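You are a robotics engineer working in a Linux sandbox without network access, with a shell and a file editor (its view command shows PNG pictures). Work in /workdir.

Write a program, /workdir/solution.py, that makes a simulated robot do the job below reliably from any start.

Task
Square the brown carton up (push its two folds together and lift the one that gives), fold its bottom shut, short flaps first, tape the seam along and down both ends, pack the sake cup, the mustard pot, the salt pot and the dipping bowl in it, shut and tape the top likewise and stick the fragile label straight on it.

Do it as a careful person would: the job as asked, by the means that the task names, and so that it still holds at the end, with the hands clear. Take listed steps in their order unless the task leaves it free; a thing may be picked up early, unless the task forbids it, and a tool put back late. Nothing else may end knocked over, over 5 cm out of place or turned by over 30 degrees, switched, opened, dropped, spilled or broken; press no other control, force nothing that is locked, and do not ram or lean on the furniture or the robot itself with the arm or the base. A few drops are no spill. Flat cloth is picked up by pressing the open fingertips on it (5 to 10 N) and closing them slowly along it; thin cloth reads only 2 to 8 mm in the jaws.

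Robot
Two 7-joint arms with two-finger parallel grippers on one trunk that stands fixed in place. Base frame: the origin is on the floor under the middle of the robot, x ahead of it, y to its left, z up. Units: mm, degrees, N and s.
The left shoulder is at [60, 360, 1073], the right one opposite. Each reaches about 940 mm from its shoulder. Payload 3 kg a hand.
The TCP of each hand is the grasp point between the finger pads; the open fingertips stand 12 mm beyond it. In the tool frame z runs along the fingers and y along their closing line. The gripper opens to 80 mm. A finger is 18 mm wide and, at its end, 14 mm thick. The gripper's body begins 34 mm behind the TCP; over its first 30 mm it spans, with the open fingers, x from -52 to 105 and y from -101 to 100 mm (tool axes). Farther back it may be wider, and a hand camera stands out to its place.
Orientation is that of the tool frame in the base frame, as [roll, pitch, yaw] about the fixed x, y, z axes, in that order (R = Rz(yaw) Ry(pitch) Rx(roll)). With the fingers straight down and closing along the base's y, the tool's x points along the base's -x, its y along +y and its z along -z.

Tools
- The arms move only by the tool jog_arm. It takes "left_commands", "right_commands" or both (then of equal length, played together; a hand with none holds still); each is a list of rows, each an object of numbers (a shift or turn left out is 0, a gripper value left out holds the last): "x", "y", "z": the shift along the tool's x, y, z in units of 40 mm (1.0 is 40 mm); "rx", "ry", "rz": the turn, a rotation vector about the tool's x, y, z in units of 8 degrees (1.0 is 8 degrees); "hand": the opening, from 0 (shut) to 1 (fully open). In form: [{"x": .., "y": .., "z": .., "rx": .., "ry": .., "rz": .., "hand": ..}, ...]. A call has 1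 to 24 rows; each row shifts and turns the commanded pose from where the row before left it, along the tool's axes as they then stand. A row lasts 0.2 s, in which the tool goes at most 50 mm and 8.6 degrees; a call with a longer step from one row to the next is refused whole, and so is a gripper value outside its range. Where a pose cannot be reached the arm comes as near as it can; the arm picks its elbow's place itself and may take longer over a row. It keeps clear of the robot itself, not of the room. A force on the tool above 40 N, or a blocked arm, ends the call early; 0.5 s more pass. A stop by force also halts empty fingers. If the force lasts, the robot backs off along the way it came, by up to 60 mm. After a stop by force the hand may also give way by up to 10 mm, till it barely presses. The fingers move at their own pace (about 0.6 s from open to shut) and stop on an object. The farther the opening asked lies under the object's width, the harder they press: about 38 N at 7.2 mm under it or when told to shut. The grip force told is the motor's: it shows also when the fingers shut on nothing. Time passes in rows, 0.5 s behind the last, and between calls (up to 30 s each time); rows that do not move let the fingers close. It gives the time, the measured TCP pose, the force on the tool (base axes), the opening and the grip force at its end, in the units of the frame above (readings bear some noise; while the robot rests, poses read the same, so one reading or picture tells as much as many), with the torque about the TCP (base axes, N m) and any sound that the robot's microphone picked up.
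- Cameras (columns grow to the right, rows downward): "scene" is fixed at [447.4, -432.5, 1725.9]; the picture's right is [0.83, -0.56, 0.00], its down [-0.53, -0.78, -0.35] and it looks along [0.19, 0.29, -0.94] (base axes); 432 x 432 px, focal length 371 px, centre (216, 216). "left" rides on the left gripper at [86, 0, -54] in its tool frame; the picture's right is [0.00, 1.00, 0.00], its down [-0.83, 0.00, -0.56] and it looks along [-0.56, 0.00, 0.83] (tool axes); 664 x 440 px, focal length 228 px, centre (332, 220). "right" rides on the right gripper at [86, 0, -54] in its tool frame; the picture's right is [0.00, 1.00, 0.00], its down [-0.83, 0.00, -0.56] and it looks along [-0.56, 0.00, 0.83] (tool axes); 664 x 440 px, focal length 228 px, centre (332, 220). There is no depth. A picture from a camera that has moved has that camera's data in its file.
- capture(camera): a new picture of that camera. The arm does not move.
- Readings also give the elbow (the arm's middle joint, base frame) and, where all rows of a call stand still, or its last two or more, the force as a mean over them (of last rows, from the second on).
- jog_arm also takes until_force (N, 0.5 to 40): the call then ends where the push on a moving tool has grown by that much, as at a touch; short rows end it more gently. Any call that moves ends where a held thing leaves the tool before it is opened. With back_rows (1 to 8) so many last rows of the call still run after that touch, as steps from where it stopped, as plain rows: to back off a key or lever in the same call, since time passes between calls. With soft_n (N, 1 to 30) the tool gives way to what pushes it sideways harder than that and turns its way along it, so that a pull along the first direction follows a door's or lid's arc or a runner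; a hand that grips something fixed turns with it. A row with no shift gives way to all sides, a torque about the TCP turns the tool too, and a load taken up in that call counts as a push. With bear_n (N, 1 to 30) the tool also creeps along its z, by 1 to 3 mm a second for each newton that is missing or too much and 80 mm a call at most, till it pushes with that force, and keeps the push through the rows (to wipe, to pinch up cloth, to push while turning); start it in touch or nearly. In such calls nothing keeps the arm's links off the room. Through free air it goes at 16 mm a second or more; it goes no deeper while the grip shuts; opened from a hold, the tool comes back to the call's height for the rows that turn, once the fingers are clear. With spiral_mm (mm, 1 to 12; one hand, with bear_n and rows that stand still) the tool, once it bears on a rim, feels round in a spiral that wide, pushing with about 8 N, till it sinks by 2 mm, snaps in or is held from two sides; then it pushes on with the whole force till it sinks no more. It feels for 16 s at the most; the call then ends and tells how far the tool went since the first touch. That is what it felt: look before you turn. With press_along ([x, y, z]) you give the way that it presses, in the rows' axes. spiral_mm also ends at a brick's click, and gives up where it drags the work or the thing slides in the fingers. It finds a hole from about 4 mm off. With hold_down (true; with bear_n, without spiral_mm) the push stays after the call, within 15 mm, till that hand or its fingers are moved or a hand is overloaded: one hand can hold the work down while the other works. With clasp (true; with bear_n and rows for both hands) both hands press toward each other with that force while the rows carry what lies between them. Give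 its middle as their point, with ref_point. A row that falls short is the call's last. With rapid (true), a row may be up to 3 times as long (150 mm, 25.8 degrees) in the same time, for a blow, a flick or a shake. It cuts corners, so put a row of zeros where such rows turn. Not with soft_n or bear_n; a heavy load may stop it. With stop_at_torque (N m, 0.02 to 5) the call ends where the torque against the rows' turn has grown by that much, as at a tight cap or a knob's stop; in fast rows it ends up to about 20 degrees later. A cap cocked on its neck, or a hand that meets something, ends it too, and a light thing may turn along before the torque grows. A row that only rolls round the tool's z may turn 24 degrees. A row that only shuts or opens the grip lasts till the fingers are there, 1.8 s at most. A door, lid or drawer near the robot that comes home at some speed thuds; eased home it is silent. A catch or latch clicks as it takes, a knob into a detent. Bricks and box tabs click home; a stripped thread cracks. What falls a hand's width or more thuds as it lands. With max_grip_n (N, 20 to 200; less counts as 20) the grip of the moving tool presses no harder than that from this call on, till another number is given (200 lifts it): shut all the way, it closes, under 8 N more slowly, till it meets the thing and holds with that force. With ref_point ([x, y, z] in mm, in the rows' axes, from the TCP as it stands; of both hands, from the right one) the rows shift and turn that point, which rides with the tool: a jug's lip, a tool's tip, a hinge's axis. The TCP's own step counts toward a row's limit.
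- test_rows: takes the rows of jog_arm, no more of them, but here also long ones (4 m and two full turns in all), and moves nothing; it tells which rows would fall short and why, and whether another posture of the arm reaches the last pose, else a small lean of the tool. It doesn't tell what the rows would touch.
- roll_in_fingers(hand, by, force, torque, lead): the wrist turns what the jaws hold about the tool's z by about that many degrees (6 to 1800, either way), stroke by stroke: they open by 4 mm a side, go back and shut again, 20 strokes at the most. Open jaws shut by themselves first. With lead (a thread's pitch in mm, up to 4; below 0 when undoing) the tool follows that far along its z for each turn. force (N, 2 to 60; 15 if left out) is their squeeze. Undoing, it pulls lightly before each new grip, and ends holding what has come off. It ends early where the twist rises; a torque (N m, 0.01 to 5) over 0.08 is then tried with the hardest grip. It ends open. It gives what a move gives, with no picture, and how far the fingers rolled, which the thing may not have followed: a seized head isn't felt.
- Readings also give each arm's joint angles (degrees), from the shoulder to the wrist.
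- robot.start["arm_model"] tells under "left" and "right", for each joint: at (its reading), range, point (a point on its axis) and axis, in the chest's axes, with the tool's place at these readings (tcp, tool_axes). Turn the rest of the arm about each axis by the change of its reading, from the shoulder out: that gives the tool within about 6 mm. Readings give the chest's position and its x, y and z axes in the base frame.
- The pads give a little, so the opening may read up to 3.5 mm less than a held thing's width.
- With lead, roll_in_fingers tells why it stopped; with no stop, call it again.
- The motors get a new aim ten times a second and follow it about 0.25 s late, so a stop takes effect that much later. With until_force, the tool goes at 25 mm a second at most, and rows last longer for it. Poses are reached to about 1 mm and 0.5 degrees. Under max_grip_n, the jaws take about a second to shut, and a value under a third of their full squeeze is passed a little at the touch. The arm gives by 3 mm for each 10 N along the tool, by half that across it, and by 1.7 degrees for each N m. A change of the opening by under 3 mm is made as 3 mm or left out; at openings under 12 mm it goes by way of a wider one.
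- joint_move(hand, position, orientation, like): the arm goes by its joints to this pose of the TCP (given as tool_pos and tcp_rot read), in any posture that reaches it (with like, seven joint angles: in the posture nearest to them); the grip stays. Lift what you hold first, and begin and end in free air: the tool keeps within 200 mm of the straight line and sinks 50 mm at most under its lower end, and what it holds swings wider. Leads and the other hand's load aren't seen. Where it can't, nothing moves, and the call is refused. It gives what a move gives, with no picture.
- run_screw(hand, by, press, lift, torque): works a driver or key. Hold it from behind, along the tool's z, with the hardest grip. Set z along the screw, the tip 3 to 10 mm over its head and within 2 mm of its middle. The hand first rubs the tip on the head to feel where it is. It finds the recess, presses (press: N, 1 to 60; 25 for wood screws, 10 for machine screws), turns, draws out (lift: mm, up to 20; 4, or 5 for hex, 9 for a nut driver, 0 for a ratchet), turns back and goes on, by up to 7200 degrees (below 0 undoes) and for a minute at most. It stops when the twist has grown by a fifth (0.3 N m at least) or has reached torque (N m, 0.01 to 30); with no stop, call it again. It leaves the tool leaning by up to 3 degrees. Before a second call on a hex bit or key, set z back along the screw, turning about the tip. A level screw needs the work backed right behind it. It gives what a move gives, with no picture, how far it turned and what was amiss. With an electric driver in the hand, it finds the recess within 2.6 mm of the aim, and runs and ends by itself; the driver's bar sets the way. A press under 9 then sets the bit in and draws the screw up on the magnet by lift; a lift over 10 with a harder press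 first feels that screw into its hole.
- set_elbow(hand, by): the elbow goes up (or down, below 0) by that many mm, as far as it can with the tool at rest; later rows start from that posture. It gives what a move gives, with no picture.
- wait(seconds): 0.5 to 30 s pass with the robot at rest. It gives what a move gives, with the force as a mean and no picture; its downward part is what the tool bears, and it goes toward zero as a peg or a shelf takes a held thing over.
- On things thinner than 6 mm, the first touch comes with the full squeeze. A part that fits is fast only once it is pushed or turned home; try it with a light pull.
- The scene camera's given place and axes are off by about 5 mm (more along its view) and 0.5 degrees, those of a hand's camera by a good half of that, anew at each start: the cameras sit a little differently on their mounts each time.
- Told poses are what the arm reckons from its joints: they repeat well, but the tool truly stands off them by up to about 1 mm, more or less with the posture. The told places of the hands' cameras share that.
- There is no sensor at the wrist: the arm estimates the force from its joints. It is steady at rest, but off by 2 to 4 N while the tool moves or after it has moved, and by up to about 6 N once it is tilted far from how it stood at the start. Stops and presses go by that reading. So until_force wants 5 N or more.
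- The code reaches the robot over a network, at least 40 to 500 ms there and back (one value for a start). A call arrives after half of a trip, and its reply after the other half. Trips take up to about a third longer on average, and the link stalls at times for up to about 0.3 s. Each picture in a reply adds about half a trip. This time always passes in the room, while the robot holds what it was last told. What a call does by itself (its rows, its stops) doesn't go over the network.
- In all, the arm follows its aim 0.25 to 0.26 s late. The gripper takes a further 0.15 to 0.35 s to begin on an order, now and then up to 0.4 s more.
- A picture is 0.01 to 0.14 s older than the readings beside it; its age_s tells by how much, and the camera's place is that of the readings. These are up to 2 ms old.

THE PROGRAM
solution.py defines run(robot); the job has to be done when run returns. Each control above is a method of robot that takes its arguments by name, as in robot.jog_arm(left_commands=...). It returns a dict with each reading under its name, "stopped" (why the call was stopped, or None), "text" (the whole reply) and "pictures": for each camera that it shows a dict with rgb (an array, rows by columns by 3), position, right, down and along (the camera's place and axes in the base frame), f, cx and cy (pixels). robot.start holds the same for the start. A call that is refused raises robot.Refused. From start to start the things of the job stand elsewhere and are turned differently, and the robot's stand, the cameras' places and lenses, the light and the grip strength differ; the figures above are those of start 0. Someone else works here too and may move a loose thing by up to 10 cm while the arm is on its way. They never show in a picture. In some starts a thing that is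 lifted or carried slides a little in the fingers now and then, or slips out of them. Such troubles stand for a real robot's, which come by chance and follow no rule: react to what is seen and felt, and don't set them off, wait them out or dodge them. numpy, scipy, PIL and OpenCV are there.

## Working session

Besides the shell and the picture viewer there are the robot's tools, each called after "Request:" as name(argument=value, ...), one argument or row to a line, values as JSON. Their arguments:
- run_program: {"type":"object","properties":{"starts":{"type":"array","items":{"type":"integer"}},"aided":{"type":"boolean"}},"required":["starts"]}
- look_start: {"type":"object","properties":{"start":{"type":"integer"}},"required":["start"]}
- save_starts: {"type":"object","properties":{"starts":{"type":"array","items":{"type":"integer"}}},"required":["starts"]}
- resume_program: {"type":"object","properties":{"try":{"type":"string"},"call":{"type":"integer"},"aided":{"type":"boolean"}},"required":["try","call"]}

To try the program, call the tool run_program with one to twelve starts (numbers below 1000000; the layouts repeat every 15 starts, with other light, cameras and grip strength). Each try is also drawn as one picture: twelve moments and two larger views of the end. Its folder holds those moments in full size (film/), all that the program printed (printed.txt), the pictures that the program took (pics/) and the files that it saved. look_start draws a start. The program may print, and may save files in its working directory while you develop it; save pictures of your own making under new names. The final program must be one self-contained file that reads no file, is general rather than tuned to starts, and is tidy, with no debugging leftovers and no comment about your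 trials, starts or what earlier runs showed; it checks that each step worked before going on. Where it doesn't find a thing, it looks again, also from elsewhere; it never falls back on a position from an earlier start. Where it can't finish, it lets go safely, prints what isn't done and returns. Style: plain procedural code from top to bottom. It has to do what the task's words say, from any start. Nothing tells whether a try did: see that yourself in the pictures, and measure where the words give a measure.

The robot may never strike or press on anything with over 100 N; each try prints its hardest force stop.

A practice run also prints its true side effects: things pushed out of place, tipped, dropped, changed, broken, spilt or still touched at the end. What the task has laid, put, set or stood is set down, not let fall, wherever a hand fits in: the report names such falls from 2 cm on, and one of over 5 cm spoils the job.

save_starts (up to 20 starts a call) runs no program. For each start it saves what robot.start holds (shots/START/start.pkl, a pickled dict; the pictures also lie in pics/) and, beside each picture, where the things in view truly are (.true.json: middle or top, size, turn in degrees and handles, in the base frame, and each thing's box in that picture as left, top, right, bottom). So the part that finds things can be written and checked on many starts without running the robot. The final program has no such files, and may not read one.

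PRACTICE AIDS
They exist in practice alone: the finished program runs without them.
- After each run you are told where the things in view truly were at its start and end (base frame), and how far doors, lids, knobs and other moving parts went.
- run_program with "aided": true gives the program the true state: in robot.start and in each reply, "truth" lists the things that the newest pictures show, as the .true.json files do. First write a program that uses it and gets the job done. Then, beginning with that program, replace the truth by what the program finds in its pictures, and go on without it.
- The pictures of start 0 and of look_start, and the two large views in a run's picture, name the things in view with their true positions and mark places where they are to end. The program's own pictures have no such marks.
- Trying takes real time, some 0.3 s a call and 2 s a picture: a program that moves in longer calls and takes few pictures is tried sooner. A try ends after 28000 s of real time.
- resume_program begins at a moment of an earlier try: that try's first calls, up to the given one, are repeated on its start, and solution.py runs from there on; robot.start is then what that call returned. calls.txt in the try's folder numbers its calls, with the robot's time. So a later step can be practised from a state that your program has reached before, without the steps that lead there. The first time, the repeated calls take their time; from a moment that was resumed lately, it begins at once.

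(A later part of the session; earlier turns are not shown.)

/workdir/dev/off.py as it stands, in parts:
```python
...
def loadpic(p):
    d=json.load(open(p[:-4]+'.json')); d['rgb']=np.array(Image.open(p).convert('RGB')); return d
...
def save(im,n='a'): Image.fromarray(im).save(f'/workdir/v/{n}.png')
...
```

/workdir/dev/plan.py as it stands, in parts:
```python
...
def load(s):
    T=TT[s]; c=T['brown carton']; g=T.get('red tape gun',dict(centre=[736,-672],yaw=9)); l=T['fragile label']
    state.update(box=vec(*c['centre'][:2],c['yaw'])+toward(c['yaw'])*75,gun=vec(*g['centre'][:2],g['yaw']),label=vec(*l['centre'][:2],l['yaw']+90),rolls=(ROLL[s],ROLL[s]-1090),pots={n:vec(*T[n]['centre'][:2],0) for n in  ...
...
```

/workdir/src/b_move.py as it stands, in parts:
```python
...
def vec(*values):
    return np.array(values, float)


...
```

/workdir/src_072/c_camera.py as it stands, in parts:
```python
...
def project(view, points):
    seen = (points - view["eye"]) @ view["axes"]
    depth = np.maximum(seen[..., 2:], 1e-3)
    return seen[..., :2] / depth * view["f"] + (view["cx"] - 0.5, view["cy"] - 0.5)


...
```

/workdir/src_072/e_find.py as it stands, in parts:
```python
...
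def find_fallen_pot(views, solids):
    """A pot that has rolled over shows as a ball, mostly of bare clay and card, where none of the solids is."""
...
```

```bash
cd /workdir; cat src/e_find.py src/d_fit.py src/c_camera.py; ls runs/080_start57/pics/*.png | tail -25 | xargs -n1 basename | tr '\n' ' '; cat dev/off.py dev/mont.py
```

```text
# ---------------------------------------------------------------- finding things

def find_flat(views, guess, spans, rise):
    """The flat carton's middle and the heading from its left fold to its right one."""
    half = [(-181, 0, 6), (-181, -50, 6), (-177.5, -52, 7), (-177.5, -123, 7), (-33, -123, 12), (-28, -127, 13),
            (178, -127, 12), (178, -52, 12), (181.5, -50, 11), (181.5, 0, 11)]
    corners = half + [(u, -w, z) for u, w, z in half[-2:0:-1]]
    place = fit(views, outline(corners, 70, CARD), guess, spans, 10)[0]
    place, score = fit(views, outline(corners, 15, CARD), place, (6, 6, 2, rise), 3)
    return place if score > 0.4 else None


def find_gun(views, guess, spans, side=1):
    """The gun's middle and the heading of its nose. Side is 1 where its red hub is up, -1 where its grey plate is."""
    plate = [(u, w, 58) for u, w in ((-38, -24), (62, -24), (146, 42), (144, 53), (-38, 30))]
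    head, w = outline(circle(36, 9.5, 54.5, 37), 99, RED) if side > 0 else outline(plate, 22, GREY), -17.25 * side
    place = fit(views, np.vstack([head, outline(rectangle(-153, -28, w - 13, w + 13, 35), 25, RED)]), guess, spans, 10)[0]
    handle = [corner for z in (16, 42) for corner in rectangle(-153.5, -28, w - 10.75, w + 10.75, z)]
    edges = [np.vstack([head, silhouette(view, place, handle, 15, RED)]) for view in views]
    place, score = fit(views, edges, place, (4, 4, 4), 2)
    return place[:3] if score > 0.45 else None


def find_label(views, guess, spans, height=FEEDER):
    """The label's middle and the heading from its free end to its red band."""
    edges = np.vstack([outline(rectangle(-57, 57, -38, 38, height), 19, WHITE), outline(rectangle(25, 52, -33, 33, height), 19, RED)])
    place, score = fit(views, edges, guess, spans, 8)
    return place[:3] if score > 0.52 else None


def pot_of_colour(shade):
    miss, name = min((np.linalg.norm((shade - colour) / (0.17, 0.25)), name) for name, (_, _, colour) in POTS.items())
    return name if miss < 1 else None


def find_pot(views, name, guess, spans):
    """A pot is a dark mouth in a rim of its own colour."""
    height, mouth, _ = POTS[name]
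    edges, rim = outline(circle(0, 0, height, mouth), 99, DARK), vec(*circle(0, 0, height, mouth + 2.5))
    places = vec(*[(guess[0] + dx, guess[1] + dy, 0, 0) for dx in np.arange(-spans[0], spans[0] + 1, 4)
                   for dy in np.arange(-spans[1], spans[1] + 1, 4)])
    scores = match(views, [edges[::2]] * len(views), places, 4)
    for _ in range(8):
        peak = places[scores.argmax()]
        scores[np.linalg.norm(places - peak, axis=1) < 25] = -1
        place, score = fit(views, edges, peak, (6, 6), 2)
        shade = np.vstack([sample(view, rim + on_table(place)) for view in views])
        shade = shade[shade[:, 3] > 0.99]
        if score > 0.55 and len(shade) and pot_of_colour(np.median(shade[:, 1:3], 0)) == name:
            return place[:3]
    return None


def find_fallen_pot(views, solids):
    """A pot that has rolled over shows as a ball, mostly of bare clay and card, where none of the solids is."""
    found = []
    for tile in itertools.product(range(570, 960, 40), np.arange(-200, state["rolls"][0], 40)):
        rings = [circle(0, 0, 0, 26) @ axes(view["eye"] - on_table(tile), X).T + Z * 24 for view in views]
        edges = [np.vstack([outline(ring, 99, CLAY), outline(ring, 99, ANY)]) for ring in rings]
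        places = vec(*[(tile[0] + dx, tile[1] + dy, 0, 0) for dx, dy in itertools.product(range(-20, 20, 2), repeat=2)])
        scores = match(views, edges, places, 6) * (gap_to(places + (0, 0, state["table"], 20), solids) > 0)
        found.append((scores.max(), *places[scores.argmax(), :3]))
    score, *place = max(found)
    return vec(*place) if score > 0.5 else None


def mouth_heading(views, name, place):
    """The side of a fallen pot on which its glaze shows."""
    normals = vec(*[toward(heading) * cos(up) + Z * sin(up) for heading in range(0, 360, 15) for up in (-10, 15, 40)])
    misses = vec(*[sample(view, on_table(place, 26) + 23 * normals)[:, 1:3] - POTS[name][2] for view in views])
    return heading_of(np.exp(-(misses ** 2).sum(2) / 0.15 ** 2).sum(0) @ normals)


def find_rolls(views, left_of, right_of):
    """The y of both paper rolls' axes, which lie beyond these. If they don't show, they are taken to lie close by."""
    lowest, highest, edges = left_of + 40, right_of - 40 + ROLLS_APART, []
    middle = (lowest + highest) / 2
    for view in views:
        axis = vec(0, 0 if view["hand"] == "left" else -ROLLS_APART, ROLL_HEIGHT)
        sight = (view["eye"] - on_table((0, middle)) - axis) * (0, 1, 1)
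        angle = np.degrees(np.arccos(ROLL_RADIUS / np.linalg.norm(sight)))
        flanks = [axis + turn(X, side * angle) @ unit(sight) * ROLL_RADIUS for side in (1, -1)]
        edges.append(np.vstack([outline([flank - X * 100, flank + X * 100], 15, ANY, False) for flank in flanks]))
    place, score = fit(views, edges, (800, middle), (0, abs(highest - middle)), 2)
    return (place[1], place[1] - ROLLS_APART) if score > 0.6 else (left_of + 80, right_of - 120)


def box_faces(base, short, long, skew=0):
    """Walls and upper flaps of the standing carton, each as (corner, side, side). The flaps' angles count inward
    from upright; skew is by how much the corners are off square."""
    walls, flaps = [], []
    for heading in (0, 90, 180, 270):
        out, along, end = toward(heading), toward(heading + 90), heading % 180 == 0
        depth, half = (HALF_LENGTH, HALF_WIDTH) if end else (HALF_WIDTH, HALF_LENGTH)
        hinge, angle = (base + WALL, short) if end else (base + WALL + BOARD, long)
        walls.append((out * (depth + BOARD) - along * (half + BOARD), along * 2 * (half + BOARD), Z * hinge))
        flaps.append((out * (depth + 2) - along * (half - 2) + Z * (hinge + BOARD * sin(angle)), along * 2 * (half - 2),
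                      (Z * cos(angle) - out * sin(angle)) * FLAP))
    return vec(*walls, *flaps) @ vec(X, toward(90 + skew), Z)


def unhidden(rows, view, place, faces):
    """Those rows of an outline that none of the faces hides from the camera."""
    eye = turn(Z, -place[2]) @ (view["eye"] - on_table(place))
    keep = np.ones(len(rows), bool)
    for corner, a, b in faces:
        to_face = np.linalg.inv(np.column_stack([a, b, unit(np.cross(a, b))]))
        start, end = (rows[:, :3] - corner) @ to_face.T, to_face @ (eye - corner)
        crossing = (start + (end - start) * start[:, 2:] / (start[:, 2:] - end[2]))[:, :2]
        keep &= (start[:, 2] * np.sign(end[2]) > -1) | (abs(crossing - 0.5) > 0.505).any(1)
    return rows[keep]


def find_box(views, guess, spans, shape):
    def fit_faces(place, skew, with_flaps, spans, step):
        faces = box_faces(*shape, skew)
        rows = [outline([c + b, c, c + a], 20 if with_flaps else 10, ANY, False) for c, a, b in faces[:4]]
        if shape[2] == 90:
            rows.append(outline([(*c[:2], shape[0] + HEIGHT - 1) for c, _, _ in faces[:4]], 10, ANY))
        elif with_flaps:
            rows += [outline([c, c + b, c + a + b, c + a], 20, ANY, False) for c, a, b in faces[4:]]
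        return fit(views, [unhidden(np.vstack(rows), view, place, faces) for view in views], place, spans, step)

    rough = fit_faces(guess, 0, True, spans, 4)[0]
    place, score = max((fit_faces(rough, skew, False, (3, 3, 1.5), 1.5) for skew in range(-5, 6)), key=lambda found: found[1])
    return place[:3], score


# ---------------------------------------------------------------- fitting outlines to pictures

def shades(view, blur):
    """Per pixel: how light, how red and how yellow it is (all as logarithms), and whether it is clear."""
    if ("shades", blur) not in view:
        red, green, blue = np.log(cv2.GaussianBlur(view["rgb"].astype(np.float32), (0, 0), blur) + 20).transpose(2, 0, 1)
        view["shades", blur] = np.dstack([(red + green + blue) / 3, red - green, green - blue, view["clear"]])
    return view["shades", blur]


def sample(view, points, blur=0.7):
    pixels = np.clip(project(view, points), -9, 9999).astype(np.float32)
    values = cv2.remap(shades(view, blur), pixels.reshape(len(pixels), -1, 2), None, cv2.INTER_LINEAR)
    return values.reshape(*points.shape[:-1], 4)


def outline(corners, spacing, contrast, closed=True):
    """Rows of (point, direction, contrast) along a polygon. The contrast weighs by how much its left side is
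    lighter, redder and yellower than its right side; zeros stand for any difference."""
    corners, rows = vec(*corners), []
    for a, b in list(zip(corners, np.roll(corners, -1, 0)))[:None if closed else -1]:
        count = max(1, round(np.linalg.norm(b - a) / spacing))
        rows += [(*a + (b - a) * (k + 0.5) / count, *unit(b - a), *contrast) for k in range(count)]
    return vec(*rows)


def rectangle(u0, u1, w0, w1, z):
    return [(u0, w0, z), (u1, w0, z), (u1, w1, z), (u0, w1, z)]


def circle(u, w, z, radius):
    return [vec(u, w, z) + toward(angle) * radius / cos(9) for angle in range(0, 360, 18)]


def silhouette(view, place, corners, spacing, contrast):
    """The outline that a convex body at about this place shows to a camera."""
    pixels = project(view, vec(*[local(place, *corner) for corner in corners])).astype(np.float32)
    return outline(vec(*corners)[cv2.convexHull(pixels, clockwise=True, returnPoints=False).ravel()], spacing, contrast)


def match(views, edges, places, step):
    """How well the edges show in the views (1 at best), for each place (x, y, heading, rise)."""
    R = Rotation.from_euler("z", places[:, 2:3], degrees=True).as_matrix().transpose(0, 2, 1).astype(np.float32)
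    origins = (places[:, None, [0, 1, 3]] + Z * state["table"]).astype(np.float32)
    total = seen = 0
    for view, rows in zip(views, edges):
        points = origins + rows[:, :3].astype(np.float32) @ R
        left = np.cross(view["eye"].astype(np.float32) - points, rows[:, 3:6].astype(np.float32) @ R)
        left *= max(1.6, 0.7 * step) / np.sqrt((left * left).sum(-1, keepdims=True))
        inner, outer = (sample(view, points + side * left, 0.7 if step < 5 else 1.5) for side in (1, -1))
        change, clear = (inner - outer)[..., :3], inner[..., 3] * outer[..., 3] > 0.99
        strength = np.where(rows[:, 6:].any(1), (change * rows[:, 6:]).sum(-1), abs(change) @ vec(4, 8, 6))
        total, seen = total + (strength / np.hypot(strength, 1) * clear).sum(1), seen + clear.sum(1)
    return total / np.maximum(seen, 0.7 * np.sqrt(len(views)) * np.mean([len(rows) for rows in edges]))


def fit(views, edges, guess, spans, step):
    """Search round a place, coarse to fine, by spans in x, y, heading and rise. Gives the place and its match."""
    edges = edges if isinstance(edges, list) else [edges] * len(views)
    best, spans = np.r_[guess, 0, 0][:4], np.r_[spans, 0, 0][:4]
    per_mm = vec(1, 1, np.degrees(1 / max(np.hypot(*rows[:, :2].T).mean() for rows in edges)), 1)
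    while True:
        ranges = [np.arange(-n, n + 1) for n in np.ceil(spans / per_mm / step - 1e-6)]
        places = best + vec(*itertools.product(*ranges)) * per_mm * step
        scores = np.concatenate([match(views, edges, places[k:k + 2000], step) for k in range(0, len(places), 2000)])
        best = places[scores.argmax()]
        if step < 0.4:
            return best, scores.max()
        spans, step = (spans > 0) * per_mm * step, step / 2


# ---------------------------------------------------------------- cameras

def seated(picture, mount):
    """A camera's place and axes (right, down, along as columns), corrected by how it sits on its mount."""
    R = np.column_stack([picture["right"], picture["down"], picture["along"]])
    return picture["position"] + R @ mount[:3], R @ Rotation.from_rotvec(mount[3:], degrees=True).as_matrix()


def project(view, points):
    seen = (points - view["eye"]) @ view["axes"]
    depth = np.maximum(seen[..., 2:], 1e-3)
    return seen[..., :2] / depth * view["f"] + (view["cx"] - 0.5, view["cy"] - 0.5)


def sight_lines(view, pixels):
    """Unit vectors through pixels, in the camera's own axes."""
    lines = np.column_stack([(pixels - (view["cx"] - 0.5, view["cy"] - 0.5)) / view["f"], np.ones(len(pixels))])
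    return lines / np.linalg.norm(lines, axis=1, keepdims=True)


def hide(view, corners):
    """Mark what lies behind a convex body as not seen."""
    outline = cv2.convexHull(np.clip(project(view, corners), -5000, 5000).astype(np.int32))
    cv2.fillConvexPoly(view["clear"], outline, 0)


def make_view(hand, picture):
    view = dict(picture, hand=hand, clear=np.ones(picture["rgb"].shape[:2], np.uint8))
    view["eye"], view["axes"] = seated(picture, state["mount"].get(hand, np.zeros(6)))
    (tcp, R, _), gap, spare = measured(hand), width(hand) / 2, 2 if hand in state["mount"] else 9
    for side in (-1, 1):
        finger = [(x * (half + spare), side * (gap + y), z) for x in (-1, 1)
                  for half, thick, z in ((9, 15, 12 + spare), (12, 30, -40)) for y in (-spare, thick + spare)]
        hide(view, tcp + vec(*finger) @ R.T)
    hide(view, tcp + vec(*itertools.product((-30, 20), (-104, 104), (-34 + spare, -60))) @ R.T)
    return view


def look(hand):
    return make_view(hand, call("capture", camera=hand)["pictures"][hand])


def calibrate(views):
    """Find how both hand cameras sit on their mounts from features that several pictures share."""
    sift, pairs = cv2.SIFT_create(1500, contrastThreshold=0.008), []
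    features = [sift.detectAndCompute(cv2.cvtColor(view["rgb"], cv2.COLOR_RGB2GRAY), view["clear"]) for view in views]
    for i, j in itertools.combinations(range(len(views)), 2):
        matches = [best for best, second in cv2.BFMatcher().knnMatch(features[i][1], features[j][1], k=2)
                   if best.distance < 0.8 * second.distance]
        if matches:
            pairs.append((i, sight_lines(views[i], vec(*[features[i][0][m.queryIdx].pt for m in matches]) - 0.25),
                          j, sight_lines(views[j], vec(*[features[j][0][m.trainIdx].pt for m in matches]) - 0.25)))

    def crossings(mounts):
        """For each match, by how many pixels the sight lines miss each other, and at what height."""
        cameras = [seated(view, mounts.reshape(2, 6)[HANDS.index(view["hand"])]) for view in views]
        misses, heights = [], []
        for i, a, j, b in pairs:
            a, b, base = a @ cameras[i][1].T, b @ cameras[j][1].T, cameras[j][0] - cameras[i][0]
            normal = np.cross(a, b)
            size = np.linalg.norm(normal, axis=1) + 1e-9
            far_a, far_b = ((np.cross(base, line) * normal).sum(1) / size ** 2 for line in (b, a))
            misses.append(normal @ base / size / np.clip(np.hypot(far_a, far_b), 300, 2000) * views[i]["f"])
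            heights.append(cameras[i][0][2] + far_a * a[:, 2])
        return np.concatenate(misses), np.concatenate(heights)

    mounts, spread = np.zeros(12), np.tile([3, 3, 5, 0.3, 0.3, 0.3], 2)
    for slack in (4, 1.2, 0.4):
        good = abs(crossings(mounts)[0]) < 4 * slack
        mounts = least_squares(lambda m: np.r_[crossings(m)[0][good], 0.3 * m / spread], mounts,
                               loss="cauchy", f_scale=slack, x_scale=spread).x
    require(good.sum() > 150, "the hand cameras' pictures share too little to calibrate them")
    state["mount"] = dict(zip(HANDS, mounts.reshape(2, 6)))
    for view in views:
        view["eye"], view["axes"] = seated(view, state["mount"][view["hand"]])
    return crossings(mounts)[1][good]


467_left.png 481_left.png 483_left.png 486_left.png 488_left.png 490_left.png 493_left.png 495_left.png 497_left.png 501_left.png 503_left.png 505_left.png 508_left.png 510_left.png 512_left.png 515_left.png 517_left.png 519_left.png 522_left.png 525_left.png 527_left.png 530_left.png 531_left.png 532_right.png 533_scene.png import sys,glob,json,pickle,re,os
from PIL import Image
G=globals()
for f in sorted(glob.glob('/workdir/src/[a-y]_*.py')): exec(compile(open(f).read(),f,'exec'),G)
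state.update(table=740,mount={})
np.set_printoptions(precision=2,suppress=True,linewidth=170)
def loadpic(p):
    d=json.load(open(p[:-4]+'.json')); d['rgb']=np.array(Image.open(p).convert('RGB')); return d
def loadview(p,w=80):
    d=loadpic(p); h='left' if 'left' in p else 'right'
    C=np.column_stack([d['right'],d['down'],d['along']]); M=np.column_stack([[0,1,0],[-.8267,0,-.5626],[-.5626,0,.8267]]); R=C@M.T
    state['reading']={h+'_tool_pos':d['position']-R@vec(86.5,0,-54.5),h+'_tcp_rot':Rotation.from_matrix(R).as_euler('xyz',degrees=True),h+'_width':w}
    return make_view(h,d)
def save(im,n='a'): Image.fromarray(im).save(f'/workdir/v/{n}.png')
import vis
def CV(v): return dict(v,position=v['eye'],right=v['axes'][:,0],down=v['axes'][:,1],along=v['axes'][:,2])
def layouts(): return pickle.load(open('/workdir/dev/lay.pkl','rb'))
#!/usr/bin/env python3
"""mont.py out cols scale files... ; file may be name:x0,y0,x1,y1 ; suffix @r rotates 180"""
import sys
from PIL import Image, ImageDraw
out,cols,sc=sys.argv[1],int(sys.argv[2]),float(sys.argv[3])
ims=[]
for f in sys.argv[4:]:
    r=f.endswith('@r'); f=f[:-2] if r else f
    n,_,c=f.partition(':'); im=Image.open(n).convert('RGB')
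    if c: im=im.crop(tuple(map(int,c.split(','))))
    im=im.resize((int(im.width*sc),int(im.height*sc)),Image.BICUBIC)
    if r: im=im.rotate(180)
    ImageDraw.Draw(im).text((3,3),n.split('/')[-1],fill=(255,255,0),stroke_width=1,stroke_fill=(0,0,0)); ims.append(im)
w=max(i.width for i in ims);h=max(i.height for i in ims)
W=Image.new('RGB',(w*min(cols,len(ims)),h*((len(ims)+cols-1)//cols)))
for k,i in enumerate(ims): W.paste(i,((k%cols)*w,(k//cols)*h))
W.save('/workdir/v/'+out+'.png'); print(W.size)
```

```bash
cd /workdir/dev; P=../runs/080_start57/pics; python3 mont.py a 2 1 $P/481_left.png $P/483_left.png $P/486_left.png $P/533_scene.png; cat harness.py | head -120
```

```text
(1328, 880)


# ================================================================ development harness
import pickle, base64, sys, traceback
D={'n':0,'T':{},'log':[],'views':[]}
def _truth():
    T=D['T']; seen=D.get('seen',()); s=''
    for n,t in sorted(T.items()):
        if n not in seen: continue
        if n=='brown carton': s+=f" C{[int(a) for a in t['centre']]}/{t['yaw']:.0f}/{t['tilt']}".replace(', ',',')
        elif n.startswith('brown carton'):
            if 'now' in t and abs(t['now'])>1.5 and not ('bottom' in n and abs(t['now']-90)<1) and n[13:] not in('back wall','right wall'): s+=' '+''.join(w[0] for w in n.split()[2:4])+f"={t['now']:.0f}"
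        elif 'centre' in t:
            k=(tuple(t['centre']),t.get('tilt'))
            if D.get('last',{}).get(n)!=k: s+=f" {n.split()[-1 if 'pot' not in n else 0][:4]}{[int(a) for a in t['centre']]}".replace(', ',',')+(f"/{t['yaw']:.0f}" if n not in POTS else '')+(f"t{t['tilt']}" if t.get('tilt') else '')
            D.setdefault('last',{})[n]=k
    return s
def _true_box():
    T=D['T']; c=T['brown carton']; yaw=(c['yaw']+135)%180-135
    for a,b in (('brown carton','brown carton back wall'),('brown carton left wall','brown carton right wall')):
        if a in D['seen2'] and b in D['seen2']: return vec(*(vec(*T[a]['centre'])+T[b]['centre'])[:2]/2,yaw)
def say(*a): D['log'].append(' '.join(str(x) for x in a)); open('log.txt','a').write(D['log'][-1]+'\n')
_call=call
def call(name,**kw):
    r=_call(name,**kw); D['n']+=1
    tr=[t for t in r.get('truth',[]) or [] if isinstance(t,dict)]
    for t in tr: D['T'][t['name']]=t
    D['seen2']=set(D.get('seen',()))|{t['name'] for t in tr}; D['seen']={t['name'] for t in tr}
    f=sys._getframe(1)
    while f.f_code.co_name in ('move','<dictcomp>','move_one','move_both','travel','look','<listcomp>','shut','let_go'): f=f.f_back
    s=f"{D['n']} {f.f_code.co_name}:{f.f_lineno-f.f_code.co_firstlineno}"
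    if name=='capture': s+=' cap '+kw['camera']
    else:
        for h in HANDS:
            if h+'_commands' in kw or name!='jog_arm': s+=f" {h[0].upper()}{np.round(force(h)).astype(int).tolist()}w{width(h):.0f}".replace(', ',',')
        s+=' '+' '.join(l[:130] for l in r['text'].split('\n') if not (l.startswith(('time_s','left_','right_','chest','stops so')) or 'joints allow' in l or 'picture' in l))
        D.setdefault('q',[]).append((D['n'],f.f_code.co_name,*[state['reading'][h+'_joint angles'] for h in HANDS],*[width(h) for h in HANDS]))
    for h in HANDS:
        p,R,_=measured(h); rel=None
        if state['reading'][h+'_grasp_force']>8:
            for t in tr:
                if 'carton' not in t['name'] and 'feeder' not in t['name'] and 'centre' in t and np.linalg.norm(t['centre']-p)<(25 if t['name'] in POTS else 70):
                    rel=R.T@(t['centre']-p); old=D.get('rel'+h)
                    if old is not None and np.linalg.norm(rel-old)>2.2: s+=f" SLID {t['name']} {rel-old} stop"
        if rel is not None or state['reading'][h+'_grasp_force']<8: D['rel'+h]=rel
    say(s+_truth()); return r
_move=move
def move(left=None,right=None,**k):
    r=_move(left,right,**k)
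    for h,w in zip(HANDS,(left,right)):
        e=measured(h)[0]-aim(h)[0]
        if w is not None and np.linalg.norm(e)>2.5: say(f"   OFF {h} {e}")
    return r
def _wrap(name):
    g=globals()[name]
    def w(*a,**k):
        r=g(*a,**k); s=f"   {name} {[x for x in a if isinstance(x,str)]} -> {r}"
        if name=='find_box' and 'brown carton' in D['T']: s+=f" true {_true_box()}"
        say(s.replace('array','').replace('np.float64','').replace('np.float32','')); return r
    globals()[name]=w
np.set_printoptions(precision=1,suppress=True,linewidth=200)
for _n in WATCH: _wrap(_n)
def run(robot):
    import time; say('t0',time.time())
    state.update(robot=robot,reading=robot.start,heard='',mount={}); state['taken at']={}; state['shifted']=[]
    state['aim']={h:measured(h) for h in HANDS}
    if SAVED: d=min((pickle.loads(base64.b64decode(x)) for x in SAVED),key=lambda d:sum(np.linalg.norm(d.get('now',d['aim'])[h][0]-measured(h)[0])*(1 if h=='right' or 'now' in d else .1) for h in HANDS)); say('picked',d['n']); D['n']=d.pop('n'); state.update(d)
    names=[s.__name__ for s in STEPS]
    try:
        for n in (ONLY or names[names.index(FIRST or names[0]):names.index(LAST or names[-1])+1]):
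            pickle.dump(dict({k:v for k,v in state.items() if k not in('robot','reading')},n=D['n'],now={h:measured(h) for h in HANDS}),open(f'at_{n}.pkl','wb'))
            say('==',n,D['n']); globals()[n]()
        pickle.dump(dict({k:v for k,v in state.items() if k not in('robot','reading')},n=D['n'],now={h:measured(h) for h in HANDS}),open(f'at_end.pkl','wb'))
        print('OK to',n,D['n'])
    except Exception as e:
        print('FAILED in',n,D['n'],repr(e)[:200]); say(' '.join(f'{f.name}:{f.lineno}' for f in traceback.extract_tb(e.__traceback__)))
        for c in ('left','right','scene'): call('capture',camera=c)
    pickle.dump(D,open('dev.pkl','wb'))
```

View /workdir/v/a.png

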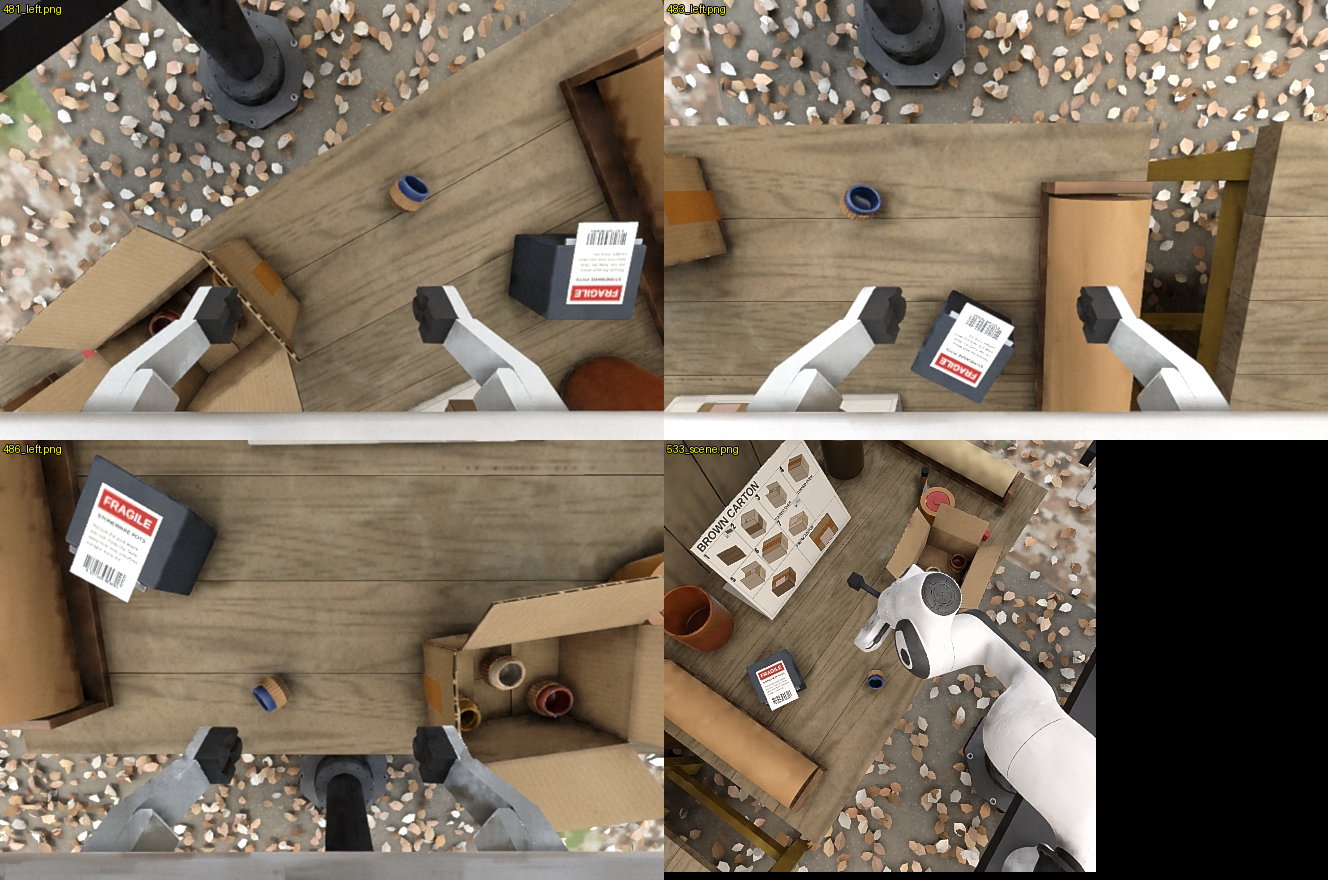

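```bash
cd /workdir/dev; grep -l "find_fallen_pot" ../runs/*/log.txt | while read f; do echo $f $(grep -c "find_fallen_pot" $f) $(grep -c "find_fallen_pot.*None" $f) $(grep -oE "(cup|must|salt|bowl)\[[0-9,-]+\]t[0-9]{2,3}" $f | awk -F'[][,]' '$4<775' | grep -vE "t[12][0-9]$" | tail -4| tr '\n' ' '); done; ls *.py | tr '\n' ' '; head -5 ../runs/080_start57/calls.txt
```

```text
../runs/069_start5/log.txt 4 0 must[660,114,767]t90 must[660,105,767]t53 must[655,95,767]t53 must[653,93,767]t53
../runs/071_start12/log.txt 1 0 cup[732,103,772]t91 salt[675,132,769]t90 salt[675,138,768]t90 salt[675,138,767]t90
../runs/071_start3/log.txt 2 0 bowl[868,127,768]t92 bowl[864,134,767]t90 bowl[864,134,768]t90 bowl[864,136,767]t90
../runs/073_start102/log.txt 1 0 must[654,125,767]t45 must[625,90,767]t53 must[628,166,768]t34
../runs/080_start37/log.txt 1 0 cup[655,-10,765]t55 cup[654,-8,765]t55 cup[653,-6,765]t55
../runs/080_start57/log.txt 9 7 cup[819,186,760]t180 cup[724,184,770]t128 cup[704,159,766]t64 cup[671,152,765]t55
bs.py col.py dg.py dr.py e1.py e10.py e11.py e12.py e13.py e14.py e15.py e16.py e17.py e18.py e19.py e2.py e20.py e21.py e22.py e23.py e24.py e25.py e26.py e3.py e4.py e5.py e6.py e7.py e8.py e9.py ed.py fp.py fp2.py gp.py gp2.py gp3.py gs.py harness.py ib.py jm.py k2.py kin.py lay.py lb.py lib0.py mh.py mont.py mover.py ob.py off.py ot.py plan.py pq.py pq2.py pq3.py rs.py s1.py sl.py t.py tail0.py tip.py vis.py x1.py x2.py x3.py 1 2.7 s jog_arm
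2 3.0 s capture
3 3.5 s capture
4 7.8 s jog_arm
5 8.1 s capture
```

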